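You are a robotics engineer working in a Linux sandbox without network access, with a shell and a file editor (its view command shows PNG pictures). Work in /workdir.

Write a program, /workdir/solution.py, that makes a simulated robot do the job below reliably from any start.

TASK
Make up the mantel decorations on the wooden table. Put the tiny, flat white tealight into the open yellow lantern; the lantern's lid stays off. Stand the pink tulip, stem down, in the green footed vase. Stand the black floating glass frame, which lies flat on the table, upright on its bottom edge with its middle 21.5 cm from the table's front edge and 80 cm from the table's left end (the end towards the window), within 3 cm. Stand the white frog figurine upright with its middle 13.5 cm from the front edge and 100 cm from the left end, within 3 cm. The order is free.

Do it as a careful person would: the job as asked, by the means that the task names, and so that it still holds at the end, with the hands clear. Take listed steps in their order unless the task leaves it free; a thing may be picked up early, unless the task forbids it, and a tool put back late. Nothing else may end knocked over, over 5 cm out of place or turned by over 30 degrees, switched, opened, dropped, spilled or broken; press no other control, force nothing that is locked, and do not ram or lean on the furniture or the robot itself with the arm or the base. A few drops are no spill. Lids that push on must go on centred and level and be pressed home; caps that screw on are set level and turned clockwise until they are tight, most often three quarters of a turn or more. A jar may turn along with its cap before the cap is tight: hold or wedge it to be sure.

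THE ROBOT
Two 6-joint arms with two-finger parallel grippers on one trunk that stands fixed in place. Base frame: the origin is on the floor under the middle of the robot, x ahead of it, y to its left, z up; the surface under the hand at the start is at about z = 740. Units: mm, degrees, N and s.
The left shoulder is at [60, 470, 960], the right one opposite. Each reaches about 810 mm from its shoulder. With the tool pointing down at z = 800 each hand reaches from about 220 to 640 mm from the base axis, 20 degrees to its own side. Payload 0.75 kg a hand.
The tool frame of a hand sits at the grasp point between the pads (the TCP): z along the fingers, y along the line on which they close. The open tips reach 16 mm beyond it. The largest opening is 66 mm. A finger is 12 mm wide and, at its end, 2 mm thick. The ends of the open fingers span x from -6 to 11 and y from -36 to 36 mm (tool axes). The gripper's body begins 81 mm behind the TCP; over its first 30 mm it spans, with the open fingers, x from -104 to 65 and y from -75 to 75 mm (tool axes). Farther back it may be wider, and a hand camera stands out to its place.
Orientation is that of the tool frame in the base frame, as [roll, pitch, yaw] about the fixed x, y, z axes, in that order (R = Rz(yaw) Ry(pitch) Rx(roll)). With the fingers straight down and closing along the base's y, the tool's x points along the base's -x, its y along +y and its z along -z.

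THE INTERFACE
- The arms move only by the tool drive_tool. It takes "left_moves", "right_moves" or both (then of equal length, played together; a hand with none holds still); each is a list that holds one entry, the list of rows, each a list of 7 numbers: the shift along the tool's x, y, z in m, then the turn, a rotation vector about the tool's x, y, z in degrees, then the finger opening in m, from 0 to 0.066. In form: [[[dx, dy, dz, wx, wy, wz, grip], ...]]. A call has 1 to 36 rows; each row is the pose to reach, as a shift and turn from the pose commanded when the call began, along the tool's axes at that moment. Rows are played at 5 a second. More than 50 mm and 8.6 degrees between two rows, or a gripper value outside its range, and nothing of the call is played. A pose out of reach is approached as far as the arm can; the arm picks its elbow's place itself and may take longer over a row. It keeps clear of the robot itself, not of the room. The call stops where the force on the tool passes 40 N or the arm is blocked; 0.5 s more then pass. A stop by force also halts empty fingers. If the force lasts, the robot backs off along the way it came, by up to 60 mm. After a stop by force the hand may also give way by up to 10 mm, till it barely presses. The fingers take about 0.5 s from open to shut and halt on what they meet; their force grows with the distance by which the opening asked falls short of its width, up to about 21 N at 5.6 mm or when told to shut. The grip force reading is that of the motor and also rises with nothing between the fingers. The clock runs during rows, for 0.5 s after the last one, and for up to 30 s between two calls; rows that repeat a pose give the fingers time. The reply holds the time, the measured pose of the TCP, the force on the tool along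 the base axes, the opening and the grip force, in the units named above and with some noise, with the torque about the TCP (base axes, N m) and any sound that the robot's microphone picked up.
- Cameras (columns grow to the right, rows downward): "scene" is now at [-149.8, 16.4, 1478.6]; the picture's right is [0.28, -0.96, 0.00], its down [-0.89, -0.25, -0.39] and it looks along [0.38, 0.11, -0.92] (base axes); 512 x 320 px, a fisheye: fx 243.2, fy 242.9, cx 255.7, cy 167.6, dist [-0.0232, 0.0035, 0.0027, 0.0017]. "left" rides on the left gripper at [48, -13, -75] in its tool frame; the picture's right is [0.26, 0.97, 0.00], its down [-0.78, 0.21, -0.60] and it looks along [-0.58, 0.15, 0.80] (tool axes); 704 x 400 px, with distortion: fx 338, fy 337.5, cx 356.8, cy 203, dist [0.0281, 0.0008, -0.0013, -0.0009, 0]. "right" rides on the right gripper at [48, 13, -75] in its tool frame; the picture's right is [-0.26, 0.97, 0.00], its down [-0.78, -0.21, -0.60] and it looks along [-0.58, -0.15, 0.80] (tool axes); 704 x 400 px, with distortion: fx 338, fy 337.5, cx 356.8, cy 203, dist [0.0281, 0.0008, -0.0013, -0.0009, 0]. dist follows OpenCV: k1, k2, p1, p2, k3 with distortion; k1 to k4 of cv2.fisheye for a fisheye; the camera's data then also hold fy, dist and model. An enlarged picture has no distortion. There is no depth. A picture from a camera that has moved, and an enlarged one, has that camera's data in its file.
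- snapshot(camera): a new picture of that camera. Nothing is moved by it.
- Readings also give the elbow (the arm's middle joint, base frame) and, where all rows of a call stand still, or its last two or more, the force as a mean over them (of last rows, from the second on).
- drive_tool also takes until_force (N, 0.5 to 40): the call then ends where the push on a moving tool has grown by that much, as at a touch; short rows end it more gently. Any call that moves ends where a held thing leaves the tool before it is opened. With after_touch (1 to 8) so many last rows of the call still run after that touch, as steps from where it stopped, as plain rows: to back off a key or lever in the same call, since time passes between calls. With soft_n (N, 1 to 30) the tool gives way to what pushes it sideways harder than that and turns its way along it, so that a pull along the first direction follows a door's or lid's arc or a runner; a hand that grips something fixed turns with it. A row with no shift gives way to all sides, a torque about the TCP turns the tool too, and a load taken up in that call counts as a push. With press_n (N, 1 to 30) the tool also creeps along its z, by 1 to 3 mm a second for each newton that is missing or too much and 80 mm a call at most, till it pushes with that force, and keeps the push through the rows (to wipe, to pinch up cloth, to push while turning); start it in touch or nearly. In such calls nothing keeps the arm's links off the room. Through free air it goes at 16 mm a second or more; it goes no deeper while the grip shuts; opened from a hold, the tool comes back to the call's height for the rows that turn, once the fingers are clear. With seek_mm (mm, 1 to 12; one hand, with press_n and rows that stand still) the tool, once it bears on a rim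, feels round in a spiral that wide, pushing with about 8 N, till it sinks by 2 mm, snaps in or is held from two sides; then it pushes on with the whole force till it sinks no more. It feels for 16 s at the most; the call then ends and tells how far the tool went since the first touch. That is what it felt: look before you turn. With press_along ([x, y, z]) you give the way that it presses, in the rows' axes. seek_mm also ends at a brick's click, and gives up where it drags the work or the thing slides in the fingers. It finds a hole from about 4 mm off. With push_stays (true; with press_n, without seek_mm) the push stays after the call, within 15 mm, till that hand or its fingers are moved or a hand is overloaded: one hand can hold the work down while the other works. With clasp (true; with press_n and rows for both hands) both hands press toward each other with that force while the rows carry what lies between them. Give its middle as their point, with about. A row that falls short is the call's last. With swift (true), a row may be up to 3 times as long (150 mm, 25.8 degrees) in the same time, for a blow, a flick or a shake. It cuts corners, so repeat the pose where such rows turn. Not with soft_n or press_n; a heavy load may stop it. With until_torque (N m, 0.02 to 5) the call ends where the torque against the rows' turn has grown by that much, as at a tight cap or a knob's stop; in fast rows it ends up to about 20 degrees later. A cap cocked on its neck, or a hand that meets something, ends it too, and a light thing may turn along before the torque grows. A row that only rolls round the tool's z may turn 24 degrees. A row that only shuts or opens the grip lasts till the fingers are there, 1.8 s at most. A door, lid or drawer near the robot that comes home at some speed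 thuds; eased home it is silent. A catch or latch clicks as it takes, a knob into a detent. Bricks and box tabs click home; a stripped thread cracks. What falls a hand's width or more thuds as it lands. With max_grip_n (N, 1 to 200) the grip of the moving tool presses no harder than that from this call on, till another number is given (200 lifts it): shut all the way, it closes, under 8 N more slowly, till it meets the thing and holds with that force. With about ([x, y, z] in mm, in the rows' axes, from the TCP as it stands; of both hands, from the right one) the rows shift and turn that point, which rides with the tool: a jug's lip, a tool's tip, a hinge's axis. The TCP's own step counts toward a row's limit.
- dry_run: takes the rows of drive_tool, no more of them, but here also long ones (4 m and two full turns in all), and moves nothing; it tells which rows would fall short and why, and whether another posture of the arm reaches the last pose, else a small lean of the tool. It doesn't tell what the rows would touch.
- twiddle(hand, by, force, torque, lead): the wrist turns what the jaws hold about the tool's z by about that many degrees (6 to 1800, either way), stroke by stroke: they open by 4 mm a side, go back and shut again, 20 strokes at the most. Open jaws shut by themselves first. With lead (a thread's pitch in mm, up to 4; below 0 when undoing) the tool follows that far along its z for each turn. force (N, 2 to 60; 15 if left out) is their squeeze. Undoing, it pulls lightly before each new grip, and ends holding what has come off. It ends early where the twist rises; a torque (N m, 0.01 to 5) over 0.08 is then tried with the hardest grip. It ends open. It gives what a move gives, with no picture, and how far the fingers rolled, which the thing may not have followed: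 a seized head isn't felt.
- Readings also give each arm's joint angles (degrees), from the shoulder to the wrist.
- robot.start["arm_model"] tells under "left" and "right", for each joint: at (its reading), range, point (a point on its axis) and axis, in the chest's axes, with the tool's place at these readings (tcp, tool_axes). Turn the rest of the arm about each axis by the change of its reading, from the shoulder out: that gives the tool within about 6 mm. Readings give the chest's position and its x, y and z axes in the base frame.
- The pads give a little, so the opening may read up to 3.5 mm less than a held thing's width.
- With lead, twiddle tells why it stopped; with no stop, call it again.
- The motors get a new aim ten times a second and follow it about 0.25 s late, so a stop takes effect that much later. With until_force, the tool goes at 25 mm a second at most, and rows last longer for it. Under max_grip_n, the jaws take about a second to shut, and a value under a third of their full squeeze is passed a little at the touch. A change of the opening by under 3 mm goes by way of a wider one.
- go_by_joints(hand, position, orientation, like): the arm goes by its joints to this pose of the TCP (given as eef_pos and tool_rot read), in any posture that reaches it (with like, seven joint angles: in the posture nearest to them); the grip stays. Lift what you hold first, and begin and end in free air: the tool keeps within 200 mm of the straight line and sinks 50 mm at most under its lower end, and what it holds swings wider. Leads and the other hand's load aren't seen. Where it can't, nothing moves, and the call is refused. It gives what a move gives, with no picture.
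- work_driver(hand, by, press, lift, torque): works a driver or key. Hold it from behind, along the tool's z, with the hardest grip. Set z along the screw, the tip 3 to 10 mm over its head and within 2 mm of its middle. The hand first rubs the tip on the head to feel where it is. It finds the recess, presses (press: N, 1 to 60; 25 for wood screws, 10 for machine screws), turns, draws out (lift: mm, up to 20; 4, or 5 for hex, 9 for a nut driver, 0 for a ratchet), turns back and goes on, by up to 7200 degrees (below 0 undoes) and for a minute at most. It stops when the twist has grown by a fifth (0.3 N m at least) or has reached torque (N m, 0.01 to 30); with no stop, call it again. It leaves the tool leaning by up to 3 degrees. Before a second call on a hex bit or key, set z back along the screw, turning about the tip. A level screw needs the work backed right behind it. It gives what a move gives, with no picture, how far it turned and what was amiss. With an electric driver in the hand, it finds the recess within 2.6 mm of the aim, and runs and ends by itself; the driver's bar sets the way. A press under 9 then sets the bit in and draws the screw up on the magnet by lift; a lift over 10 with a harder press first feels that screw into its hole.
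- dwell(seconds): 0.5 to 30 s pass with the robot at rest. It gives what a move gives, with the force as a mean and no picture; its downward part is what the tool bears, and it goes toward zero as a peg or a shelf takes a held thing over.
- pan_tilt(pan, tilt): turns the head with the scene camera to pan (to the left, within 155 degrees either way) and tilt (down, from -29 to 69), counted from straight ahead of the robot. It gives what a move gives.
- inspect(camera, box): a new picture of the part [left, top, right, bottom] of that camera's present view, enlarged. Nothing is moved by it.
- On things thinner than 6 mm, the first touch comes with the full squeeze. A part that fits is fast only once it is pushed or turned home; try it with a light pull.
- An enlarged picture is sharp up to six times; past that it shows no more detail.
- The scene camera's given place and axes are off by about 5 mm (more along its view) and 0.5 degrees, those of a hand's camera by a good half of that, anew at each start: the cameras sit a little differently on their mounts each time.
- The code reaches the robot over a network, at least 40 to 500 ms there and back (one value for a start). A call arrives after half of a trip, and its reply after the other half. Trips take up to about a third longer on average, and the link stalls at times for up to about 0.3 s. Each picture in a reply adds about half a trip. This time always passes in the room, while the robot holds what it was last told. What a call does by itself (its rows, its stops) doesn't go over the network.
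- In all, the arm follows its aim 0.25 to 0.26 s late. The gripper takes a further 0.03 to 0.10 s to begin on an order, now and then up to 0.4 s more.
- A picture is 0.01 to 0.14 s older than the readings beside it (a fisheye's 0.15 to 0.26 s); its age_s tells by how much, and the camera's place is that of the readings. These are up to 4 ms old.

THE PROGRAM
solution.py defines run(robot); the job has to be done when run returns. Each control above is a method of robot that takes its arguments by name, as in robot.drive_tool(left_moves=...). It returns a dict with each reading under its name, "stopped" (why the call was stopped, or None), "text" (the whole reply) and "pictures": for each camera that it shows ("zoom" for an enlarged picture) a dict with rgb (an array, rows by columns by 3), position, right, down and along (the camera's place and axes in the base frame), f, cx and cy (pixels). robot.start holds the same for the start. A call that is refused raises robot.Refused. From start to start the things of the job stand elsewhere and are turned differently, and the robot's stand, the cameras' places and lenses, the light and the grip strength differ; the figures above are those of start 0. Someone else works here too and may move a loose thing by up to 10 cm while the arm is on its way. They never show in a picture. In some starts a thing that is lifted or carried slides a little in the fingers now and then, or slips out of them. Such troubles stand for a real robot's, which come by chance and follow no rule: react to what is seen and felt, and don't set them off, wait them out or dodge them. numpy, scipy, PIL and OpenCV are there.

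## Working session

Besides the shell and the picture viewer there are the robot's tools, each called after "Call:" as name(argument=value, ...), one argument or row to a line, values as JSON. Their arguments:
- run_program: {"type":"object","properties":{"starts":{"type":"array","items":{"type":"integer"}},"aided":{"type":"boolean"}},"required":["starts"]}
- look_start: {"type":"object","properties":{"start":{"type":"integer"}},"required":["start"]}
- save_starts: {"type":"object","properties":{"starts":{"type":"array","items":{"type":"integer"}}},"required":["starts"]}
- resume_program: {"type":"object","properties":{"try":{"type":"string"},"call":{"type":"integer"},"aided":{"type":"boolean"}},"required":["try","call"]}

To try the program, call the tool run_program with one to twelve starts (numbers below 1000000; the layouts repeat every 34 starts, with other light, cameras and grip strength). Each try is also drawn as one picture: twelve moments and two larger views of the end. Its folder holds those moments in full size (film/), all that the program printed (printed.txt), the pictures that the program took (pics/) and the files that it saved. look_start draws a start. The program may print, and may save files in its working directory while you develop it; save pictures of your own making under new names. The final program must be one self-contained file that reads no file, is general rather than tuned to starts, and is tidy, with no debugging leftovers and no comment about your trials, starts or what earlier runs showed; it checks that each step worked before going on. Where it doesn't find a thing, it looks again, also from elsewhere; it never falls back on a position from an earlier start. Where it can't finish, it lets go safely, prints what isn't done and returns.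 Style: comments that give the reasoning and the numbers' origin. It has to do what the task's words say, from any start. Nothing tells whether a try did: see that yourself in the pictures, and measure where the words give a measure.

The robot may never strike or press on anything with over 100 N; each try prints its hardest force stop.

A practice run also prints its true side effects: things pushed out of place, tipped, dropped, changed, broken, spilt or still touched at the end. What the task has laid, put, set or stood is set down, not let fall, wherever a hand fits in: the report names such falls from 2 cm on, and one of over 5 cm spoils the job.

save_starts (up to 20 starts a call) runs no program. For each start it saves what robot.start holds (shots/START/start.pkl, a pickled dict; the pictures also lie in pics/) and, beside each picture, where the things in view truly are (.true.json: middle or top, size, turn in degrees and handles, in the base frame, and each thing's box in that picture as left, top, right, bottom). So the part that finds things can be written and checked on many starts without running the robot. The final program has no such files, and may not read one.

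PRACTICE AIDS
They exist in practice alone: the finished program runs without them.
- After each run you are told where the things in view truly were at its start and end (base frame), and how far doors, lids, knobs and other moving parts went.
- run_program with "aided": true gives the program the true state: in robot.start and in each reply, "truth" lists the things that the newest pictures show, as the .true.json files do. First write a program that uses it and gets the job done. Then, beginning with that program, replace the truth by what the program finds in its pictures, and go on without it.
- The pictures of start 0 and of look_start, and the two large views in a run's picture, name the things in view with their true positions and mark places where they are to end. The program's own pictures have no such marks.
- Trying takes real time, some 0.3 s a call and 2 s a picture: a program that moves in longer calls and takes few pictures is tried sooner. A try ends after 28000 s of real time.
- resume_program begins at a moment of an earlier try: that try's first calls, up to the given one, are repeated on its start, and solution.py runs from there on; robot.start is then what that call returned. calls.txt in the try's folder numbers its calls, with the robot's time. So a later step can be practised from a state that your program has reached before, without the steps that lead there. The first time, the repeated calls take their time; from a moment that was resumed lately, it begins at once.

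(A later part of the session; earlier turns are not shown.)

```bash
cd /workdir && cat src/c_seeing.py
```

```text
# ------------------------------------------------------------------ seeing

def silhouette(view, parts, margin=0):
    """The window of a picture that some convex parts (in pixels) cover, and their mask in it."""
    every = np.concatenate(parts)
    size = np.array(view.rgb.shape[1::-1])
    low = np.clip(np.floor(every.min(0)) - margin, 0, size - 1).astype(int)
    high = np.clip(np.ceil(every.max(0)) + margin + 1, low + 1, size).astype(int)
    mask = np.zeros((high - low)[::-1], np.uint8)
    for part in parts:   # in sixteenths of a pixel
        cv2.fillConvexPoly(mask, cv2.convexHull(np.round((part - low) * 16).astype(np.int32)), 1, cv2.LINE_8, 4)
    return (slice(low[1], high[1]), slice(low[0], high[0])), mask


def cover(view, parts, grow):
    """Mask of the whole picture for convex parts in the base frame, grown by some pixels."""
    covered = np.zeros(view.rgb.shape[:2], np.uint8)
    ahead = [part[view.depth(part) > 5] for part in parts]
    pixels = [view.pixels(part) for part in ahead if len(part) > 2]
    if pixels:
        window, mask = silhouette(view, pixels)
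        covered[window] = mask
    return cv2.dilate(covered, np.ones((2 * grow + 1,) * 2, np.uint8)) > 0


def log_colour(rgb):
    """Red over green, green over blue, and brightness, as logarithms: shade changes only the last."""
    r, g, b = cv2.split(np.log(cv2.GaussianBlur(rgb.astype(np.float32), (0, 0), 0.7) + 4))
    return np.dstack([r - g, g - b, (r + g + b) / 3])


def colour_votes(colour, tone):
    """From -1 (surely not that colour) to 1, for log colours less the wood's.

    Against the wood, yellow is (+0.1, +1.0), green (-0.45, +0.5), pink (+0.65, -0.4) and
    white (-0.18, -0.24) under any light. Each limit lies about half way.
    """
    red, blue, light = cv2.split(tone)
    margins = {"yellow": [(blue - 0.45) / 0.2, (red + 0.27) / 0.08],
               "green": [(-0.25 - red) / 0.1, (blue + 0.05) / 0.1],
               "pink": [(red - 0.3) / 0.15, (-0.12 - blue) / 0.1],
               "white": [(-0.12 - blue) / 0.06, (-0.04 - red) / 0.05, (red + 0.3) / 0.05, (blue + 0.45) / 0.08,
                         (light + 0.8) / 0.2],
               "black": [(-0.65 - light) / 0.25]}[colour]
    return np.clip(np.minimum.reduce(margins), -1, 1)


class Look:
    """A view with its colours told against the table's wood, and the robot's place in it."""

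    def __init__(self, view, wood, robot_parts):
        """`wood` is the camera's last log colour of the table, in case this view shows too little."""
        self.view = view
        self.robot = cover(view, robot_parts, 4)
        self.blank = view.rgb.max(2) == 0
        colours = log_colour(view.rgb)
        red, blue, _ = cv2.split(colours)
        wooden = (abs(red - 0.2) < 0.14) & (abs(blue - 0.25) < 0.13) & cover(view, [TABLE_TOP], 0) & ~self.robot
        self.wood = np.median(colours[wooden], axis=0) if wood is None or wooden.mean() > 0.15 else wood
        self.tone = colours - self.wood

    def votes(self, shape, others):
        """A map of votes for each of a shape's colours, with 0 where nothing can be told.

        Other things may hide the shape, and they account for their own colours and for white
        (their gloss). The robot accounts for black and white.
        """
        screens = [(self.robot, ["black"])]
        screens += [(cover(self.view, thing.parts(), 2), thing.shape.colours) for thing in others]
        maps = {}
        for colour in shape.colours:
            votes = maps[colour] = colour_votes(colour, self.tone)
            votes[self.blank] = 0
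            for screen, colours in screens:
                votes[screen] = 0 if colour in [*colours, "white"] else np.maximum(votes[screen], 0)
        return maps


class Match(NamedTuple):
    """How a pose fits the pictures."""

    pose: Pose
    score: float    # votes within the outline, in square mm
    seen: float     # share of the thing that is in sight, in the best view
    purity: float   # share of that which has the right colour
    spill: float    # share of a band round the outline that has the colour too

    @property
    def good(self):
        return self.seen > 0.25 and self.purity > 0.72 and self.spill < 0.3


class Fitter:
    """Fits a shape's outline to the colours in some looks."""

    CELL = 4.0   # of the coarse search, in mm: under the thickness of the tulip's stem

    def __init__(self, shape, looks, others):
        self.shape = shape
        self.sources = [(look.view, look.votes(shape, others)) for look in looks]
        self.cuts = np.cumsum([len(points) for _, points in shape.parts])[:-1]

    def _outlines(self, pose, band=0.0):
        """For each view and colour: the votes near the outline, its mask, and mm per pixel."""
        points = pose.apply(self.shape.points)
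        for view, maps in self.sources:
            depth = view.depth(points)
            if depth.min() < 15:   # beside or behind the lens
                continue
            pixel = depth.mean() / view.focal[0]
            parts = np.split(view.pixels(points), self.cuts)
            for colour, votes in maps.items():
                own = [part for part, (tint, _) in zip(parts, self.shape.parts) if tint == colour]
                window, mask = silhouette(view, own, int(band / pixel))
                yield votes[window], mask, pixel

    def score(self, pose):
        return sum(cv2.mean(votes, mask)[0] * cv2.countNonZero(mask) * pixel ** 2
                   for votes, mask, pixel in self._outlines(pose))

    def judge(self, pose):
        agree, clash, spilt, around = np.full(4, 1e-6)
        for votes, mask, pixel in self._outlines(pose, band=10):
            gap = cv2.distanceTransform(1 - mask, cv2.DIST_L2, 3) * pixel
            inside, band = votes[mask > 0] * pixel ** 2, votes[(gap > 3) & (gap < 10)] * pixel ** 2
            agree += inside[inside > 0].sum()
            clash -= inside[inside < 0].sum()
            spilt += band[band > 0].sum()
            around += np.abs(band).sum()
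        seen = 0.0
        for view, maps in self.sources:
            points = pose.apply([point for _, point in self.shape.probes])
            pixels = np.round(view.pixels(points)).astype(int)
            seen = max(seen, np.mean([shown and maps[colour][v, u] != 0 for (colour, _), (u, v), shown
                                      in zip(self.shape.probes, pixels, view.shows(points))]))
        return Match(pose, agree - clash, seen, agree / (agree + clash), spilt / around)

    def polish(self, pose, moves, about=None, steps=(6, 1.5)):
        """The best pose nearby. Each row of `moves` is a shift and turn worth about 1 mm."""
        def at(x):
            change = x @ moves
            return pose.turned(turn(change[3:]), about).shifted(change[:3])

        x = np.zeros(len(moves))
        for step in steps:   # the small pull towards the start keeps what is not seen from drifting
            x = minimize(lambda x: 0.5 * norm(x) - self.score(at(x)), x, method="Nelder-Mead",
                         options={"initial_simplex": x + np.r_[[0 * x], step * np.eye(len(x))],
                                  "xatol": step / 8, "fatol": np.inf, "maxfev": 50 * len(x)}).x
        return self.judge(at(x))

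    def settle(self, pose):
        """Polish a pose by sliding and turning it on the table."""
        moves = [*np.eye(6)[:2]]
        if not self.shape.is_round:
            moves.append(np.r_[0, 0, 0, UP * np.degrees(1 / self.shape.reach)])
        if self.shape is TULIP:   # it also rolls, and 3 degrees are 1 mm at its leaves
            moves.append(np.r_[0, 0, 0, 3 * pose.axes[:, 0]])
        return self.polish(pose, np.array(moves))

    def sweep(self, low, high, count=3):
        """Try every resting pose in a stretch of the table, coarsely; the best few, polished."""
        pad = int(self.shape.reach / self.CELL) + 2
        size = ((high - low) / self.CELL).astype(int)
        cells = (np.mgrid[-pad:size[0] + pad, -pad:size[1] + pad].reshape(2, -1).T) * self.CELL + low
        layers = {}

        def layer(colour, height):
            """Votes on a level plane; wide patches count little, and hidden ones a little against."""
            if (colour, height) not in layers:
                points = np.c_[cells, np.full(len(cells), TABLE_Z + height)]
                total = sum(sample(maps[colour], view.pixels(points).reshape(*(size + 2 * pad), 2))
                            * (view.depth(points) > 15).reshape(size + 2 * pad) for view, maps in self.sources)
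                wide = cv2.GaussianBlur(np.maximum(total, 0), (0, 0), self.shape.girth / self.CELL)
                layers[colour, height] = total - wide - 0.3 * (total == 0)
            return layers[colour, height]

        best, which, tried = np.full(size, -np.inf), np.zeros(size, int), []
        stride = np.degrees(2.5 * self.CELL / self.shape.reach)
        for rest in self.shape.rests:
            for yaw in [0] if self.shape.is_round else np.arange(0, 360, stride):
                pose = Pose(UP * TABLE_Z, rot_z(yaw)) @ rest
                total = np.zeros(size, np.float32)
                for (colour, _), (x, y, z) in zip(self.shape.probes, pose.apply([p for _, p in self.shape.probes])):
                    i, j = round(x / self.CELL) + pad, round(y / self.CELL) + pad
                    total += layer(colour, 7 * round((z - TABLE_Z) / 7))[i:i + size[0], j:j + size[1]]
                which[total > best] = len(tried)
                best = np.maximum(best, total)
                tried.append(pose)
        matches = []
        for _ in range(count):
            i, j = np.unravel_index(best.argmax(), size)
            matches.append(self.settle(tried[which[i, j]].shifted(at_height(low + self.CELL * np.array([i, j]), 0))))
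            best[max(i - 12, 0):i + 13, max(j - 12, 0):j + 13] = -np.inf
        return matches


def stem_maps(look, near):
    """Where a picture shows something thin and green near a point (0 to 1), and where that can be told.

    Before a green patch that is wider than the leaves, such as the bottle, it cannot.
    """
    pixel = look.view.depth(near)[0] / look.view.focal[0]
    green = patches = np.uint8(colour_votes("green", look.tone) > -0.5)   # so thin a stem blurs into the wall
    for operation, size in ((cv2.MORPH_CLOSE, 12), (cv2.MORPH_OPEN, 30), (cv2.MORPH_DILATE, 10)):
        patches = cv2.morphologyEx(patches, operation,
                                   cv2.getStructuringElement(cv2.MORPH_ELLIPSE, (int(size / pixel) | 1,) * 2))
    thin = np.tanh(3 * cv2.GaussianBlur(np.float32(green > patches), (0, 0), 2.5 / pixel))
    return thin, np.maximum(thin, (patches == 0) & ~look.robot)


def first_step(look, hidden, start, length, width):
    """How far from a pose, along its x, the tone first steps all across a width (y); and how sharply.

    The step is taken over 4 mm and averaged across what shows of the width, 21 cm at the least.
    So grain and single things stay under 0.07, while the table's edges reach 0.2.
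    """
    grid = np.mgrid[:length, :width:3, :1].reshape(3, -1).T
    pixels = look.view.pixels(start.apply(grid)).reshape(length, -1, 2)
    strip, shown = sample(look.tone, pixels), sample(np.float32(~hidden), pixels) > 0.99
    both = shown[:-4] & shown[4:]
    steps = np.clip((strip[:-4] - strip[4:]) * [2, 2, 1], -0.3, 0.3) * both[..., None]
    size = lengths(steps.sum(1)) / np.maximum(both.sum(1), 70)
    if size.max() < 0.11:
        return None, 0
    rows = np.flatnonzero(size > 0.11)[0] + np.arange(-1, 6)
    weights = size.take(rows, mode="clip") ** 2
    return rows @ weights / weights.sum() + 2, weights.sum()


def find_table(look):
    """The pose of the table's front left corner (x inwards, y to the left), from a mosaic.

    Both edges are sought outwards from the middle of the top. Beyond the front edge lies the
    darker wood of the rim; where the table stands close, the robot's plate hides all but its ends.
    """
    def grown(mask):
        return cv2.dilate(np.uint8(mask | look.robot | look.blank), np.ones((5, 5))) > 0

    middle = Pose(np.array([540, 400, TABLE_Z]), rot_z(90))
    vessels = np.maximum(colour_votes("yellow", look.tone), colour_votes("green", look.tone)) > 0
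    to_end, _ = first_step(look, grown(vessels), middle, 540, 220)
    if to_end is None:
        raise Trouble("the table's left end was not seen")
    end = middle.apply([to_end, 110, 0])
    red, blue, _ = cv2.split(look.tone)
    not_wood = grown((red < -0.13) | (red > 0.3) | (blue < -0.16) | (blue > 0.4))
    # The table stands square to the robot, but the calibration may turn the map by a degree.
    starts = [Pose(end, rot_z(180 + yaw)) @ Pose(np.array([0, 8.0, 0])) for yaw in np.arange(-2, 2.01, 0.1)]
    start, to_front, _ = max(((start, *first_step(look, not_wood, start, 270, 1700)) for start in starts),
                             key=lambda found: found[2])
    if to_front is None:
        raise Trouble("the table's front edge was not seen")
    # The rim is rounded and turns dark some 8 mm down, which from the head looks 5 mm nearer.
    return start @ Pose(np.array([to_front - 5, -8, 0]), rot_z(180))


def surroundings(points, margin):
    """Some points, each shifted by a margin both ways along each axis."""
    return np.concatenate([np.add(points, shift) for shift in margin * np.r_[np.eye(3), -np.eye(3)]])


class Thing:
    def __init__(self, name, shape):
        self.name, self.shape = name, shape
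        self.pose = None      # None while its place is not known
        self.seen = False     # whether the last look at it bore the pose out
        self.resting = True   # on the table; if not, it is in a hand or in its vessel

    def parts(self):
        return [self.pose.apply(points) for _, points in self.shape.parts]

    def points(self):
        return self.pose.apply(self.shape.points)


def turn_on_table(shape, old, new):
    """The turn about the vertical from one pose to another; a tulip's roll is left out."""
    return np.eye(3) if shape.is_round else rot_z(heading(new.axes @ shape.pointer) - heading(old.axes @ shape.pointer))


def nearest_rest(thing):
    """The pose of rest on the table that is nearest to the thing's pose."""
    rest = max(thing.shape.rests, key=lambda rest: rest.axes[2] @ thing.pose.axes[2])
    return Pose(at_height(thing.pose.position, TABLE_Z), turn_on_table(thing.shape, rest, thing.pose)) @ rest


class Scene:
    """Where the table and the things are, kept up to date by looking."""

    def __init__(self, eyes):
        self.eyes, self.arms = eyes, eyes.arms
        self.wood = {}
        # The big ones come first: once placed, they account for their pixels.
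        self.things = [Thing("lantern", LANTERN), Thing("lid", LID), Thing("vase", VASE), Thing("frame", FRAME),
                       Thing("frog", FROG), Thing("tulip", TULIP), Thing("tealight", TEALIGHT)]
        self.lantern, _, self.vase, self.frame, self.frog, self.tulip, self.tealight = self.things
        for arm, _, view, *_ in eyes.sightings:   # the hand cameras learn the wood's colour
            self._look(arm.side, view, [])
        self.table = find_table(self._look("scene", mosaic(eyes.tiles), [box(*PLATE.T)]))

    def _look(self, camera, view, robot_parts):
        look = Look(view, self.wood.get(camera), robot_parts)
        self.wood[camera] = look.wood
        return look

    def by_head(self, view):
        parts = [part for arm in self.arms.values() for part in arm_parts(arm)]
        return self._look("scene", view, parts + [box(*PLATE.T)])

    def by_hand(self, arm, points=None):
        parts = [part for each in self.arms.values() for part in arm_parts(each, fingers_only=each is arm)]
        return self._look(arm.side, self.eyes.hand(arm, points), parts + [skin(box(*PLATE.T), 60)])

    def on_table(self, depth, from_left):
        return self.table.apply([depth, -from_left, 0])

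    def kept_out(self, point):
        """Whether a point is among the other things, where a clock's dial can pass for a tealight."""
        depth, from_left, _ = self.table.local(point) * [1, -1, 1]
        return any(near < depth < far and left < from_left < right for (near, far), (left, right), _ in KEEP_OUT)

    def known(self):
        return [thing for thing in self.things if thing.pose is not None]

    def fitter(self, thing, looks, shape=None):
        return Fitter(shape or thing.shape, looks, [other for other in self.known() if other is not thing])

    def update(self, thing, looks):
        """Find a thing on the table in these looks, first where it was, then anywhere."""
        fitter, matches, gone = self.fitter(thing, looks), [], False
        thing.seen = False
        if thing.pose is not None:
            before = fitter.judge(thing.pose)
            if before.seen < 0.25:   # hidden: nothing speaks against its place
                return
            matches, gone = [fitter.settle(thing.pose)], before.seen > 0.4 and before.purity < 0.5
        if not any(match.good and match.purity > 0.82 for match in matches):
            corners = np.array([self.on_table(-10, 1600), self.on_table(380, 0)])[:, :2]
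            matches += fitter.sweep(corners.min(0), corners.max(0))
        matches = [match for match in matches if match.good and not self.kept_out(match.pose.position)]
        if matches:
            thing.pose, thing.seen = max(matches, key=lambda m: m.score * (1 - 2 * m.spill)).pose, True
        elif gone:
            thing.pose = None

    def look_round(self, point, arm=None, radius=260):
        """Look at the things within a radius of a point, by the head and perhaps a hand."""
        near = [thing for thing in self.known() if thing.resting and norm((point - thing.pose.position)[:2]) < radius]
        looks = [self.by_hand(arm)] if arm else []
        zooms = []
        for thing in near:
            if not any(zoom.shows(thing.points(), 20).all() for zoom in zooms):
                zooms.append(self.eyes.zoom(surroundings(thing.points(), 40), 60))
        looks += [self.by_head(zoom) for zoom in zooms]
        for thing in self.things:
            if thing in near or thing.pose is None:
                self.update(thing, looks)

    def look_everywhere(self):
        looks = [self.by_head(mosaic(self.eyes.scan()))]
        for thing in self.things:
            if thing.resting:
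                self.update(thing, looks)

    def from_two_sides(self, points, watcher):
        """Looks by the head and by a hand that watches from the side: one alone shows no depth."""
        return [self.by_head(self.eyes.zoom(points)), self.by_hand(watcher, points)]

    def held_tulip(self, watcher):
        """The tulip's pose, by where its bare stem hangs from the fingers; None if not within 20 degrees."""
        before = self.tulip.pose
        # Half a degree is 2 mm at the stem's end, and a roll by 45 degrees 5 mm at its bend.
        roll, *swing = np.mgrid[-135:181:45, -20:20.1:0.5, -20:20.1:0.5].reshape(3, -1)
        axes = before.axes @ Rotation.from_euler("xyz", np.transpose([roll, *swing]), degrees=True).as_matrix()
        stems = before.position + BARE_STEM @ axes.transpose(0, 2, 1)
        green, told = np.zeros((2, len(stems)))
        for look in self.from_two_sides(surroundings(self.tulip.points(), 60), watcher):
            pixels = look.view.pixels(stems.reshape(-1, 3)).reshape(8, -1, len(BARE_STEM), 2)
            for total, layer in zip((green, told), stem_maps(look, before.position)):
                total += np.concatenate([sample(layer, part) for part in pixels]).mean(1)
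        best = np.argmax(green - 0.015 * np.hypot(*swing) - 0.0005 * abs(roll))   # in doubt it has not moved
        return Pose(before.position, axes[best]) if green[best] > max(0.5, 0.65 * told[best]) else None

    def tulip_in_vase(self, watcher):
        """Whether the bloom is over the vase, a stem's length from its floor.

        The stem leans on the neck, by 20 degrees at the most, and its foot slides the other way.
        """
        floor = self.vase.pose.position + UP * VASE_FLOOR
        upright = Pose(floor - UP * STEM_END[0], rot_y(-90))
        fitter = self.fitter(self.tulip, self.from_two_sides(surroundings([upright.position], 90), watcher), BLOOM)
        leans = [upright.turned(turn((a, b, 0)), floor + UP * 60) for a in range(-24, 25, 4) for b in range(-24, 25, 4)]
        match = fitter.polish(max(leans, key=fitter.score), np.eye(6)[:3])
        stem = match.pose.position - floor
        if match.good and abs(norm(stem) + STEM_END[0]) < 25 and angle_between(stem, UP) < 25:
            self.tulip.pose = match.pose
        return self.tulip.pose is match.pose

    def tealight_in_lantern(self, look):
        """Whether, seen from above, a disc of nearly the tealight's size hides the yellow floor."""
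        grid = np.mgrid[-50:51, -50:51].reshape(2, -1).T
        points = self.lantern.pose.position + np.c_[grid, np.full(len(grid), 20)]
        pale = np.where(look.robot, np.float32(0), -colour_votes("yellow", look.tone))
        floor = sample(pale, look.view.pixels(points).reshape(101, 101, 2))
        disc = cv2.getStructuringElement(cv2.MORPH_ELLIPSE, (31, 31)).astype(np.float32)
        share = cv2.filter2D(floor, -1, disc / disc.sum()).ravel()
        return share[lengths(grid) < 35].max() > 0.8
```

Call:
run_program(
  starts=[104,111,113,114,115,116,117,118],
  aided=true,
)

```text
start 104: the program ran to its end; ended at 601 s after 287 calls; force stops 0; side effects: none; picture: runs/022_start104/film.png
truly, at the start (base frame, mm): tealight middle [325.0, 435.0, 748.0], turned 146.0 degrees; ceramic lantern middle [495.0, 211.0, 848.0], turned -176.0 degrees; silk tulip middle [466.0, 309.0, 751.0], turned -90.0 degrees; footed vase middle [434.0, 499.0, 828.0], turned 23.0 degrees; floating frame middle [454.0, -130.0, 755.0], turned 90.0 degrees; framing table top [625.0, -100.0, 740.0], turned -90.0 degrees; frog figurine middle [388.0, -441.0, 790.0], turned -90.0 degrees; glazed poppy photo middle [453.0, -130.0, 756.0], turned 90.0 degrees; floating frame pane middle [453.0, -130.0, 754.0], turned 90.0 degrees
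truly, at the end (base frame, mm): tealight middle [492.0, 213.0, 753.0], turned 132.0 degrees; ceramic lantern middle [495.0, 211.0, 848.0], turned -176.0 degrees; silk tulip middle [450.0, 503.0, 893.0], turned 124.0 degrees; footed vase middle [434.0, 499.0, 828.0], turned 23.0 degrees; floating frame middle [517.0, -8.0, 854.0], turned 90.0 degrees; frog figurine middle [441.0, -208.0, 790.0], turned -61.0 degrees
truly, parts that move: green candle key slides from 0 (shut) to 2 (open) mm: -0 at the start, -0 to -0 on the way, -0 at the end; minute hand turns from 0 (shut) to 360 (open) degrees: 0 at the start, 0 to 0 on the way, 0 at the end; hour hand turns from 0 (shut) to 360 (open) degrees: -0 at the start, -0 to -0 on the way, -0 at the end; cream candle key slides from 0 (shut) to 2 (open) mm: -0 at the start, -0 to -0 on the way, -0 at the end; left framing table drawer slides from 0 (shut) to 685 (open) mm: 0 at the start, 0 to 0 on the way, 0 at the end; second hand turns from 0 (shut) to 360 (open) degrees: -0 at the start, -0 to -0 on the way, -0 at the end; right framing table drawer slides from 0 (shut) to 685 (open) mm: 0 at the start, 0 to 0 on the way, 0 at the end
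All four decorations are in place.

start 111: the program ran to its end; ended at 584 s after 288 calls; force stops 0; side effects: none; picture: runs/022_start111/film.png
truly, at the start (base frame, mm): tealight middle [405.0, 488.0, 748.0], turned -58.0 degrees; ceramic lantern middle [389.0, 174.0, 848.0], turned 93.0 degrees; silk tulip middle [466.0, 309.0, 751.0], turned -90.0 degrees; footed vase middle [522.0, 496.0, 828.0], turned -116.0 degrees; floating frame middle [454.0, -130.0, 755.0], turned 90.0 degrees; framing table top [625.0, -100.0, 740.0], turned -90.0 degrees; frog figurine middle [376.0, -432.0, 790.0], turned -90.0 degrees; top rail middle [680.0, -350.0, 957.0], turned 78.0 degrees
truly, at the end (base frame, mm): tealight middle [391.0, 175.0, 753.0], turned -54.0 degrees; ceramic lantern middle [389.0, 174.0, 848.0], turned 93.0 degrees; silk tulip middle [520.0, 512.0, 892.0], turned -155.0 degrees; footed vase middle [522.0, 496.0, 828.0], turned -116.0 degrees; floating frame middle [517.0, 0.0, 854.0], turned 90.0 degrees; framing table top [625.0, -100.0, 740.0], turned -90.0 degrees; frog figurine middle [439.0, -201.0, 790.0], turned -92.0 degrees
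truly, parts that move: green candle key slides from 0 (shut) to 2 (open) mm: -0 at the start, -0 to -0 on the way, -0 at the end; minute hand turns from 0 (shut) to 360 (open) degrees: 0 at the start, 0 to 0 on the way, 0 at the end; cream candle key slides from 0 (shut) to 2 (open) mm: -0 at the start, -0 to -0 on the way, -0 at the end; left framing table drawer slides from 0 (shut) to 685 (open) mm: 0 at the start, 0 to 0 on the way, 0 at the end; second hand turns from 0 (shut) to 360 (open) degrees: -0 at the start, -0 to -0 on the way, -0 at the end; hour hand turns from 0 (shut) to 360 (open) degrees: -0 at the start, -0 to -0 on the way, -0 at the end; winding key turns from 0 (shut) to 360 (open) degrees: 0 at the start, 0 to 0 on the way, 0 at the end; right framing table drawer slides from 0 (shut) to 685 (open) mm: 0 at the start, 0 to 0 on the way, 0 at the end
Putting the frog at its place: the frog has tipped over.
Putting the frog at its place: the fingers closed to 20 mm: that is not the frog.
All four decorations are in place.

start 113: the program ran to its end; ended at 407 s after 212 calls; force stops 0; side effects: none; picture: runs/022_start113/film.png
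truly, at the start (base frame, mm): tealight middle [426.0, 456.0, 748.0], turned -155.0 degrees; ceramic lantern middle [433.0, 243.0, 848.0], turned 79.0 degrees; silk tulip middle [416.0, 359.0, 751.0], turned -90.0 degrees; footed vase middle [320.0, 554.0, 828.0], turned -102.0 degrees; floating frame middle [404.0, -80.0, 755.0], turned 90.0 degrees; framing table top [575.0, -50.0, 740.0], turned -90.0 degrees; frog figurine middle [299.0, -369.0, 790.0], turned -90.0 degrees; top rail middle [630.0, -300.0, 957.0], turned 78.0 degrees
truly, at the end (base frame, mm): tealight middle [433.0, 245.0, 753.0], turned 175.0 degrees; ceramic lantern middle [433.0, 243.0, 848.0], turned 79.0 degrees; silk tulip middle [319.0, 577.0, 898.0], turned -123.0 degrees; footed vase middle [320.0, 554.0, 828.0], turned -102.0 degrees; floating frame middle [470.0, 45.0, 854.0], turned 89.0 degrees; framing table top [575.0, -50.0, 740.0], turned -90.0 degrees; frog figurine middle [381.0, -150.0, 790.0], turned -90.0 degrees
truly, parts that move: green candle key slides from 0 (shut) to 2 (open) mm: -0 at the start, -0 to -0 on the way, -0 at the end; left framing table drawer slides from 0 (shut) to 685 (open) mm: 0 at the start, 0 to 0 on the way, 0 at the end; minute hand turns from 0 (shut) to 360 (open) degrees: 0 at the start, 0 to 0 on the way, 0 at the end; second hand turns from 0 (shut) to 360 (open) degrees: -0 at the start, -0 to -0 on the way, -0 at the end; cream candle key slides from 0 (shut) to 2 (open) mm: -0 at the start, -0 to -0 on the way, -0 at the end; right framing table drawer slides from 0 (shut) to 685 (open) mm: 0 at the start, 0 to 0 on the way, 0 at the end
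All four decorations are in place.

start 114: the program ran to its end; ended at 826 s after 427 calls; force stops 0; side effects: white frog tipped; picture: runs/022_start114/film.png
truly, at the start (base frame, mm): tealight middle [375.0, 281.0, 748.0], turned -158.0 degrees; ceramic lantern middle [479.0, 219.0, 848.0], turned -88.0 degrees; silk tulip middle [416.0, 359.0, 751.0], turned -90.0 degrees; footed vase middle [373.0, 510.0, 828.0], turned 14.0 degrees; floating frame middle [404.0, -80.0, 755.0], turned 90.0 degrees; framing table top [575.0, -50.0, 740.0], turned -90.0 degrees; frog figurine middle [439.0, -291.0, 790.0], turned -90.0 degrees; top rail middle [630.0, -300.0, 957.0], turned 78.0 degrees
truly, at the end (base frame, mm): tealight middle [479.0, 222.0, 753.0], turned -22.0 degrees; ceramic lantern middle [479.0, 219.0, 848.0], turned -88.0 degrees; silk tulip middle [365.0, 532.0, 898.0], turned -142.0 degrees; footed vase middle [373.0, 510.0, 828.0], turned 14.0 degrees; floating frame middle [467.0, 48.0, 854.0], turned 90.0 degrees; framing table top [575.0, -50.0, 740.0], turned -90.0 degrees; frog figurine middle [539.0, -174.0, 773.0], turned -111.0 degrees
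truly, parts that move: green candle key slides from 0 (shut) to 2 (open) mm: -0 at the start, -0 to -0 on the way, -0 at the end; cream candle key slides from 0 (shut) to 2 (open) mm: -0 at the start, -0 to -0 on the way, -0 at the end; left framing table drawer slides from 0 (shut) to 685 (open) mm: 0 at the start, 0 to 0 on the way, 0 at the end; right framing table drawer slides from 0 (shut) to 685 (open) mm: 0 at the start, 0 to 0 on the way, 0 at the end
Putting the frog at its place: the right arm was stopped: stopped in row 12 (right hand): the held thing left the tool; the commanded pose is now the measured one.
Putting the frog at its place: the right arm was stopped: stopped in row 11 (right hand): the held thing left the tool; the commanded pose is now the measured one.
Putting the frog at its place: no hand has room to take the frog to its place.
Putting the frog at its place: no hand has room to take the frog to its place.
Putting the frog at its place: no hand has room to take the frog to its place.
Not done: putting the frog at its place.

start 115: the program ran to its end; ended at 416 s after 221 calls; force stops 0; side effects: none; picture: runs/022_start115/film.png
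truly, at the start (base frame, mm): tealight middle [285.0, 371.0, 748.0], turned 40.0 degrees; ceramic lantern middle [470.0, 127.0, 848.0], turned 89.0 degrees; silk tulip middle [416.0, 259.0, 751.0], turned -90.0 degrees; footed vase middle [421.0, 423.0, 828.0], turned -13.0 degrees; floating frame middle [404.0, -180.0, 755.0], turned 90.0 degrees; framing table top [575.0, -150.0, 740.0], turned -90.0 degrees; frog figurine middle [317.0, -496.0, 790.0], turned -90.0 degrees; glazed poppy photo middle [403.0, -180.0, 756.0], turned 90.0 degrees; floating frame pane middle [403.0, -180.0, 754.0], turned 90.0 degrees
truly, at the end (base frame, mm): tealight middle [469.0, 128.0, 753.0], turned 25.0 degrees; ceramic lantern middle [470.0, 127.0, 848.0], turned 89.0 degrees; silk tulip middle [425.0, 445.0, 898.0], turned -134.0 degrees; footed vase middle [421.0, 423.0, 828.0], turned -13.0 degrees; floating frame middle [467.0, -51.0, 854.0], turned 90.0 degrees; frog figurine middle [386.0, -255.0, 790.0], turned -90.0 degrees
truly, parts that move: cream candle key slides from 0 (shut) to 2 (open) mm: -0 at the start, -0 to -0 on the way, -0 at the end; minute hand turns from 0 (shut) to 360 (open) degrees: 0 at the start, 0 to 0 on the way, 0 at the end; second hand turns from 0 (shut) to 360 (open) degrees: -0 at the start, -0 to -0 on the way, -0 at the end; hour hand turns from 0 (shut) to 360 (open) degrees: -0 at the start, -0 to -0 on the way, -0 at the end; green candle key slides from 0 (shut) to 2 (open) mm: -0 at the start, -0 to -0 on the way, -0 at the end; left framing table drawer slides from 0 (shut) to 685 (open) mm: 0 at the start, 0 to 0 on the way, 0 at the end; winding key turns from 0 (shut) to 360 (open) degrees: 0 at the start, 0 to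 0 on the way, 0 at the end; right framing table drawer slides from 0 (shut) to 685 (open) mm: 0 at the start, 0 to 0 on the way, 0 at the end
All four decorations are in place.

start 116: the program ran to its end; ended at 638 s after 305 calls; force stops 0; side effects: white frog tipped; picture: runs/022_start116/film.png
truly, at the start (base frame, mm): tealight middle [286.0, 186.0, 748.0], turned 56.0 degrees; ceramic lantern middle [451.0, 139.0, 848.0], turned 69.0 degrees; silk tulip middle [416.0, 259.0, 751.0], turned -90.0 degrees; footed vase middle [305.0, 417.0, 828.0], turned 95.0 degrees; floating frame middle [404.0, -180.0, 755.0], turned 90.0 degrees; framing table top [575.0, -150.0, 740.0], turned -90.0 degrees; frog figurine middle [413.0, -470.0, 790.0], turned -90.0 degrees; glazed poppy photo middle [403.0, -180.0, 756.0], turned 90.0 degrees; floating frame pane middle [403.0, -180.0, 754.0], turned 90.0 degrees
truly, at the end (base frame, mm): tealight middle [452.0, 137.0, 753.0], turned 71.0 degrees; ceramic lantern middle [451.0, 139.0, 848.0], turned 69.0 degrees; silk tulip middle [300.0, 433.0, 892.0], turned -148.0 degrees; footed vase middle [305.0, 417.0, 828.0], turned 95.0 degrees; floating frame middle [468.0, -52.0, 854.0], turned 89.0 degrees; frog figurine middle [549.0, -466.0, 772.0], turned -72.0 degrees
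truly, parts that move: green candle key slides from 0 (shut) to 2 (open) mm: -0 at the start, -0 to -0 on the way, -0 at the end; cream candle key slides from 0 (shut) to 2 (open) mm: -0 at the start, -0 to -0 on the way, -0 at the end; minute hand turns from 0 (shut) to 360 (open) degrees: 0 at the start, 0 to 0 on the way, 0 at the end; second hand turns from 0 (shut) to 360 (open) degrees: -0 at the start, -0 to -0 on the way, -0 at the end; hour hand turns from 0 (shut) to 360 (open) degrees: -0 at the start, -0 to -0 on the way, -0 at the end; left framing table drawer slides from 0 (shut) to 685 (open) mm: 0 at the start, 0 to 0 on the way, 0 at the end; right framing table drawer slides from 0 (shut) to 685 (open) mm: 0 at the start, 0 to 0 on the way, 0 at the end
Putting the frog at its place: the frog has tipped over.
Putting the frog at its place: no hand has room to take the frog to its place.
Putting the frog at its place: no hand has room to take the frog to its place.
Putting the frog at its place: no hand has room to take the frog to its place.
Putting the frog at its place: no hand has room to take the frog to its place.
Putting the frog at its place: no hand has room to take the frog to its place.
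Not done: putting the frog at its place.

start 117: the program ran to its end; ended at 519 s after 223 calls; force stops 0; side effects: none; picture: runs/022_start117/film.png
truly, at the start (base frame, mm): tealight middle [338.0, 351.0, 748.0], turned 172.0 degrees; ceramic lantern middle [455.0, 124.0, 848.0], turned -105.0 degrees; silk tulip middle [466.0, 259.0, 751.0], turned -90.0 degrees; footed vase middle [511.0, 446.0, 828.0], turned -110.0 degrees; floating frame middle [454.0, -180.0, 755.0], turned 90.0 degrees; framing table top [625.0, -150.0, 740.0], turned -90.0 degrees; frog figurine middle [519.0, -491.0, 790.0], turned -90.0 degrees; glazed poppy photo middle [453.0, -180.0, 756.0], turned 90.0 degrees; floating frame pane middle [453.0, -180.0, 754.0], turned 90.0 degrees
truly, at the end (base frame, mm): tealight middle [453.0, 124.0, 753.0], turned 157.0 degrees; ceramic lantern middle [455.0, 124.0, 848.0], turned -105.0 degrees; silk tulip middle [507.0, 427.0, 892.0], turned 151.0 degrees; footed vase middle [511.0, 446.0, 828.0], turned -110.0 degrees; floating frame middle [518.0, -52.0, 854.0], turned 90.0 degrees; frog figurine middle [438.0, -253.0, 791.0], turned -88.0 degrees
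truly, parts that move: green candle key slides from 0 (shut) to 2 (open) mm: -0 at the start, -0 to -0 on the way, -0 at the end; minute hand turns from 0 (shut) to 360 (open) degrees: 0 at the start, 0 to 0 on the way, 0 at the end; hour hand turns from 0 (shut) to 360 (open) degrees: -0 at the start, -0 to -0 on the way, -0 at the end; left framing table drawer slides from 0 (shut) to 685 (open) mm: 0 at the start, 0 to 0 on the way, 0 at the end; second hand turns from 0 (shut) to 360 (open) degrees: -0 at the start, -0 to -0 on the way, -0 at the end; cream candle key slides from 0 (shut) to 2 (open) mm: -0 at the start, -0 to -0 on the way, -0 at the end; winding key turns from 0 (shut) to 360 (open) degrees: 0 at the start, 0 to 0 on the way, 0 at the end; right framing table drawer slides from 0 (shut) to 685 (open) mm: 0 at the start, 0 to 0 on the way, 0 at the end
All four decorations are in place.

start 118: the program ran to its end; ended at 510 s after 254 calls; force stops 0; side effects: none; picture: runs/022_start118/film.png
truly, at the start (base frame, mm): tealight middle [277.0, 188.0, 748.0], turned -55.0 degrees; ceramic lantern middle [433.0, 152.0, 848.0], turned 71.0 degrees; silk tulip middle [416.0, 259.0, 751.0], turned -90.0 degrees; footed vase middle [421.0, 394.0, 828.0], turned -133.0 degrees; floating frame middle [404.0, -180.0, 755.0], turned 90.0 degrees; framing table top [575.0, -150.0, 740.0], turned -90.0 degrees; frog figurine middle [393.0, -340.0, 790.0], turned -90.0 degrees; glazed poppy photo middle [403.0, -180.0, 756.0], turned 90.0 degrees; floating frame pane middle [403.0, -180.0, 754.0], turned 90.0 degrees
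truly, at the end (base frame, mm): tealight middle [433.0, 156.0, 753.0], turned -130.0 degrees; ceramic lantern middle [433.0, 152.0, 848.0], turned 71.0 degrees; silk tulip middle [439.0, 389.0, 891.0], turned -116.0 degrees; footed vase middle [421.0, 394.0, 828.0], turned -133.0 degrees; floating frame middle [465.0, -55.0, 854.0], turned 90.0 degrees; framing table top [575.0, -150.0, 740.0], turned -90.0 degrees; frog figurine middle [383.0, -257.0, 790.0], turned -88.0 degrees
truly, parts that move: green candle key slides from 0 (shut) to 2 (open) mm: -0 at the start, -0 to -0 on the way, -0 at the end; cream candle key slides from 0 (shut) to 2 (open) mm: -0 at the start, -0 to -0 on the way, -0 at the end; minute hand turns from 0 (shut) to 360 (open) degrees: 0 at the start, 0 to 0 on the way, 0 at the end; second hand turns from 0 (shut) to 360 (open) degrees: -0 at the start, -0 to -0 on the way, -0 at the end; hour hand turns from 0 (shut) to 360 (open) degrees: -0 at the start, -0 to -0 on the way, -0 at the end; left framing table drawer slides from 0 (shut) to 685 (open) mm: 0 at the start, 0 to 0 on the way, 0 at the end; right framing table drawer slides from 0 (shut) to 685 (open) mm: 0 at the start, 0 to 0 on the way, 0 at the end
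All four decorations are in place.
```

```bash
cd /workdir && ls runs/022_start114 | head -5; sed -n '/frame_done.*True/,$p' runs/022_start114/log.txt | cut -c1-220 | head -90
```

```text
calls.txt
film
film.png
log.txt
look_0051.pkl
  438 #189  frame_done  -> True (9s)
  438 #190  frog_done  -> False (2s)
  455 #200    come_in frog gap 18 tilt 0 n6 q[27, 28, 98, 0, 54, -64] miss [-0.7  0.3 -0.8] F [4.7 1.8 6.2] -> True (15s)
  457 #201       truth frog figurine [439.0, -291.0, 790.0] -> [437.0, -291.0, 790.0] yaw -88.0 tilt 3
  457 #201   take  -> right w 34.7 grasp [ 5.1 14.9 79.2] (24s)
  461 #202      held frog in tool [20.7  8.6 29.8] tilt 3 w 34.6 z 832
  468 #206      held frog in tool [21.3  9.8 27. ] tilt 5 w 34.1 z 817
  473 #210       truth frog figurine [390.0, -154.0, 791.0] -> [399.0, -149.0, 791.0] yaw -87.0 tilt 19
  476 #211       truth frog figurine [399.0, -149.0, 791.0] -> [465.0, -151.0, 772.0] yaw -74.0 tilt 91
  476 #211   release  -> None (9s)
  476 #211  put_frog  -> None (50s)
  483 #214      upd frog seen err [-48.1  -9.2] moved 39 yaw 106
  483 #214  frog_done  -> False (11s)
  483 #215       upd frog seen err [-47.6  -9.2] moved 1 yaw 106
  494 #216       follow miss right [-0.2  0.9 -1.3 -0.2  0.6 -0.3] F [-25.4 -20.1  -7.5] q [39. 46. 34. -0. 99. 22.]
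  495 #220        upd frog seen err [-47.5  -9.2] moved 0 yaw 106
  503 #222        follow miss right [-0.2  0.1 -0.   0.1  0.2 -0.4] F [-21.6 -17.9   0.7] q [39. 50. 58.  0. 72. 22.]
  505 #227        upd frog seen err [-47.6  -8.8] moved 0 yaw 106
  511 #229    come_in frog gap 15 tilt 0 n14 q[39, 54, 60, 0, 66, 22] miss [1.1 1.7 1.6] F [-10.5  -6.5   5. ] -> True (25s)
  513 #230   take  -> right w 36.1 grasp [ 4.5 17.  82.9] (39s)
  516 #231    STOPPED drive_tool stopped in row 12 (right hand): the held thing left the tool; the commanded pose is now the measured one
  517 #232   lay TROUBLE the right arm was stopped: stopped in row 12 (right hand): the held thing left the tool; the commanded pose is now the measured one
  517 #232  put_frog TROUBLE the right arm was stopped: stopped in row 12 (right hand): the held thing left the tool; the commanded pose is now the measured one
  526 #238   release  -> None (6s)
  528 #239      follow miss right [ 0.   0.2  0.4 -0.  -0.3 -0.2] F [-22.9 -17.9  -9.1] q [39. 46. 34.  0. 99. 22.]
  534 #250      upd frog seen err [-39.6 -24.8] moved 61 yaw 126
  534 #250  recover  -> None (37s)
  534 #251      upd frog seen err [-39.1 -25.5] moved 1 yaw 127
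  534 #251  frog_done  -> False (5s)
  534 #252       upd frog seen err [-39.1 -25.5] moved 0 yaw 127
  553 #257        upd frog seen err [-39.8 -24.8] moved 1 yaw 126
  563 #264        upd frog seen err [-39.3 -24.3] moved 1 yaw 126
  572 #268    come_in frog gap 18 tilt 30 n14 q[38, 47, 80, -1, 23, 2] miss [ 0.9  0.8 -1.1] F [-15.8 -11.8   5.6] -> True (26s)
  573 #269   take  -> right w 35.8 grasp [ 3.7 15.4 82.5] (38s)
  578 #270    STOPPED drive_tool stopped in row 11 (right hand): the held thing left the tool; the commanded pose is now the measured one
  580 #271   lay TROUBLE the right arm was stopped: stopped in row 11 (right hand): the held thing left the tool; the commanded pose is now the measured one
  580 #271  put_frog TROUBLE the right arm was stopped: stopped in row 11 (right hand): the held thing left the tool; the commanded pose is now the measured one
  588 #277   release  -> None (7s)
  594 #288      upd frog seen err [   6.6 1034.1] moved 1029 yaw -95
  594 #288  recover  -> None (43s)
  594 #289      upd frog hidden err [   6.6 1034.1] moved 0 yaw -95
  594 #299      upd frog seen err [   6.6 1034.1] moved 0 yaw -95
  594 #299  frog_done  -> False (45s)
  594 #300      upd lantern seen err [-3.7  4.6] moved 4 yaw 0
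  630 #303   look_down  -> True (9s)
  630 #303  tealight_done  -> True (16s)
  636 #305      upd vase seen err [-5.9  4.7] moved 3 yaw 0
  644 #310  tulip_done  -> True (20s)
  652 #312  frame_done  -> True (8s)
  652 #313      upd frog seen err [  10.3 1036.1] moved 4 yaw -95
  652 #313  frog_done  -> False (7s)
  652 #314       upd frog hidden err [  10.3 1036.1] moved 0 yaw -95
  652 #324       upd frog seen err [   6.8 1034.7] moved 4 yaw -92
  652 #324   take TROUBLE no hand has room to take the frog to its place
  652 #324  put_frog TROUBLE no hand has room to take the frog to its place
  652 #334      upd frog seen err [   6.9 1034.6] moved 0 yaw -92
  652 #334  recover  -> None (33s)
  652 #335      upd frog hidden err [   6.9 1034.6] moved 0 yaw -92
  652 #345      upd frog seen err [   6.9 1034.6] moved 0 yaw -92
  652 #345  frog_done  -> False (37s)
  652 #346       upd frog hidden err [   6.9 1034.6] moved 0 yaw -92
  652 #356       upd frog seen err [   6.9 1034.6] moved 0 yaw -92
  652 #356   take TROUBLE no hand has room to take the frog to its place
  652 #356  put_frog TROUBLE no hand has room to take the frog to its place
  652 #366      upd frog seen err [   6.9 1034.6] moved 0 yaw -92
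  652 #366  recover  -> None (28s)
  652 #367      upd frog hidden err [   6.9 1034.6] moved 0 yaw -92
  652 #377      upd frog seen err [   6.9 1034.6] moved 0 yaw -92
  652 #377  frog_done  -> False (39s)
  746 #381   look_down  -> True (8s)
  746 #381  tealight_done  -> True (13s)
  752 #383      upd vase seen err [-5.9  4.6] moved 3 yaw 0
  760 #388  tulip_done  -> True (16s)
  767 #390  frame_done  -> True (7s)
  767 #391      upd frog seen err [  13.2 1035. ] moved 6 yaw -97
  767 #391  frog_done  -> False (6s)
  767 #392       upd frog seen err [  14.4 1036.2] moved 2 yaw -93
  767 #392   take TROUBLE no hand has room to take the frog to its place
  767 #392  put_frog TROUBLE no hand has room to take the frog to its place
  767 #402      upd frog seen err [   7.6 1034.3] moved 7 yaw -93
  767 #402  recover  -> None (24s)
  767 #403      upd frog seen err [  10.8 1034. ] moved 3 yaw -97
  767 #403  frog_done  -> False (8s)
  795 #407   look_down  -> True (6s)
  795 #407  tealight_done  -> True (10s)
  801 #409      upd vase seen err [-6.   4.6] moved 2 yaw 0
  809 #414  tulip_done  -> True (17s)
  816 #416  frame_done  -> True (7s)
  816 #417      upd frog hidden err [  10.8 1034. ] moved 0 yaw -97
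  816 #427      upd frog seen err [   8.9 1035.8] moved 3 yaw -92
```

```bash
cd /workdir && sed -n '/frame_done.*True/,$p' runs/022_start116/log.txt | cut -c1-220 | head -50; echo ------; sed -n '/frame_done.*True/,$p' runs/022_start111/log.txt | cut -c1-220 | head -60
```

```text
  417 #176  frame_done  -> True (9s)
  417 #177  frog_done  -> False (2s)
  430 #183        truth frog figurine [413.0, -470.0, 790.0] -> [550.0, -464.0, 772.0] yaw -72.0 tilt 94
  430 #184        truth frog figurine [550.0, -464.0, 772.0] -> [550.0, -466.0, 772.0] yaw -72.0 tilt 91
  430 #185        upd frog seen err [-41.3  -8.4] moved 92 yaw 108
  430 #185    come_in frog gap 18 tilt 0 n6 q[3, 18, 116, 0, 46, -88] miss [-0.2 -0.6 47.8] F [ 3.6 -1.   7.8] -> False (18s)
  430 #186       upd frog seen err [-41.1 -10.2] moved 2 yaw 109
  430 #186   take TROUBLE the frog has tipped over
  430 #186  put_frog TROUBLE the frog has tipped over
  442 #197      upd frog seen err [-41.3  -8.7] moved 2 yaw 107
  442 #197  recover  -> None (28s)
  442 #198      upd frog seen err [-40.3  -8.3] moved 1 yaw 107
  442 #198  frog_done  -> False (4s)
  442 #199       upd frog seen err [-40.3  -8.3] moved 0 yaw 107
  442 #199   take TROUBLE no hand has room to take the frog to its place
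  442 #200       upd frog seen err [-40.3  -8.3] moved 0 yaw 107
  442 #200   take TROUBLE no hand has room to take the frog to its place
  442 #200  put_frog TROUBLE no hand has room to take the frog to its place
  442 #210      upd frog seen err [-41.4  -8.5] moved 1 yaw 108
  442 #210  recover  -> None (26s)
  442 #211      upd frog seen err [-41.6  -8.9] moved 1 yaw 108
  442 #211  frog_done  -> False (4s)
  442 #212       upd frog seen err [-41.6  -9. ] moved 0 yaw 108
  442 #212   take TROUBLE no hand has room to take the frog to its place
  442 #213       upd frog seen err [-41.5  -9. ] moved 0 yaw 108
  442 #213   take TROUBLE no hand has room to take the frog to its place
  442 #213  put_frog TROUBLE no hand has room to take the frog to its place
  442 #223      upd frog seen err [-41.5  -8.5] moved 0 yaw 108
  442 #223  recover  -> None (25s)
  442 #224      upd frog seen err [-41.1  -8.9] moved 1 yaw 108
  442 #224  frog_done  -> False (5s)
  493 #228   look_down  -> True (11s)
  493 #228  tealight_done  -> True (14s)
  509 #235  tulip_done  -> True (21s)
  518 #237  frame_done  -> True (7s)
  518 #238      upd frog seen err [-40.1  -8.5] moved 1 yaw 107
  518 #238  frog_done  -> False (2s)
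  518 #239       upd frog seen err [-40.1  -8.5] moved 0 yaw 107
  518 #239   take TROUBLE no hand has room to take the frog to its place
  518 #240       upd frog seen err [-40.1  -8.5] moved 0 yaw 107
  518 #240   take TROUBLE no hand has room to take the frog to its place
  518 #240  put_frog TROUBLE no hand has room to take the frog to its place
  518 #250      upd frog seen err [-41.5  -9.5] moved 2 yaw 108
  518 #250  recover  -> None (23s)
  518 #251      upd frog seen err [-41.5  -9. ] moved 0 yaw 108
  518 #251  frog_done  -> False (5s)
  518 #252       upd frog seen err [-41.4  -9.2] moved 0 yaw 108
  518 #252   take TROUBLE no hand has room to take the frog to its place
  518 #253       upd frog seen err [-41.3  -9.5] moved 0 yaw 108
  518 #253   take TROUBLE no hand has room to take the frog to its place
------
  395 #186  frame_done  -> True (9s)
  395 #187  frog_done  -> False (2s)
  406 #193        truth frog figurine [376.0, -432.0, 790.0] -> [425.0, -513.0, 776.0] yaw -95.0 tilt 98
  407 #196        upd frog seen err [-2.8 -7.8] moved 100 yaw 4
  407 #196    come_in frog gap 18 tilt 0 n6 q[9, 12, 125, 0, 43, -82] miss [-1.  -0.5 48. ] F [-6.8 -0.8 -5.7] -> False (13s)
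  407 #197       upd frog seen err [  6.  -48.7] moved 50 yaw -167
  407 #197   take TROUBLE the frog has tipped over
  407 #197  put_frog TROUBLE the frog has tipped over
  417 #208      upd frog seen err [  6.3 -47. ] moved 2 yaw -166
  417 #208  recover  -> None (34s)
  417 #209      upd frog seen err [  7.1 -46.9] moved 1 yaw -166
  417 #209  frog_done  -> False (10s)
  417 #210       upd frog seen err [  7.1 -46.9] moved 0 yaw -166
  444 #214        upd frog seen err [  3.7 -34.8] moved 13 yaw -164
  454 #219        upd frog seen err [ -0.  -33.7] moved 4 yaw -167
  464 #223    come_in frog gap 18 tilt 45 n6 q[22, 32, 125, -63, 52, -29] miss [-5.4 13.   0.8] F [2.1 2.4 5.8] -> True (33s)
  466 #224       truth frog figurine [425.0, -513.0, 776.0] -> [437.0, -524.0, 776.0] yaw -83.0 tilt 99
  471 #227       truth frog figurine [437.0, -523.0, 776.0] -> [435.0, -545.0, 772.0] yaw -84.0 tilt 90
  471 #227   take TROUBLE the fingers closed to 20 mm: that is not the frog
  471 #227  put_frog TROUBLE the fingers closed to 20 mm: that is not the frog
  479 #239      upd frog seen err [-52.   -6.7] moved 42 yaw 95
  479 #239  recover  -> None (32s)
  479 #240      upd frog seen err [-52.   -6.8] moved 0 yaw 96
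  479 #240  frog_done  -> False (7s)
  479 #241       upd frog seen err [-52.   -6.8] moved 0 yaw 96
  497 #245        upd frog seen err [-52.   -5.9] moved 1 yaw 95
  501 #249        upd frog seen err [-52.   -5.4] moved 1 yaw 95
  509 #254    come_in frog gap 18 tilt 15 n6 q[-7, 38, 94, -4, 63, -10] miss [-0.5  0.2 -0.4] F [4.7 0.5 6. ] -> True (18s)
  510 #255   take  -> right w 35.8 grasp [ 5.4 15.1 79.3] (28s)
  513 #256       held frog in tool [ 28.5 -15.7  -0.4] tilt 91 w 35.7 z 823
  522 #258       held frog in tool [ 27.7 -16.5   4.6] tilt 1 w 35.7 z 867
  534 #266       follow miss right [-0.2 -1.2 -0.5 -0.2 -0.6 -1.1] F [ -8.5 -14.7  21.4] q [ 57.  42. 116.  69. -67. -21.]
  542 #271    release  -> None (10s)
  551 #273   lay  -> None (56s)
  551 #273  put_frog  -> None (84s)
  551 #274      upd frog seen err [-1.1 -0.4] moved 6 yaw -1
  551 #274  frog_done  -> True (2s)
  561 #278   look_down  -> True (13s)
  561 #278  tealight_done  -> True (16s)
  576 #285  tulip_done  -> True (23s)
  583 #287  frame_done  -> True (8s)
  583 #288  frog_done  -> True (3s)
  583 #288  real 957
```

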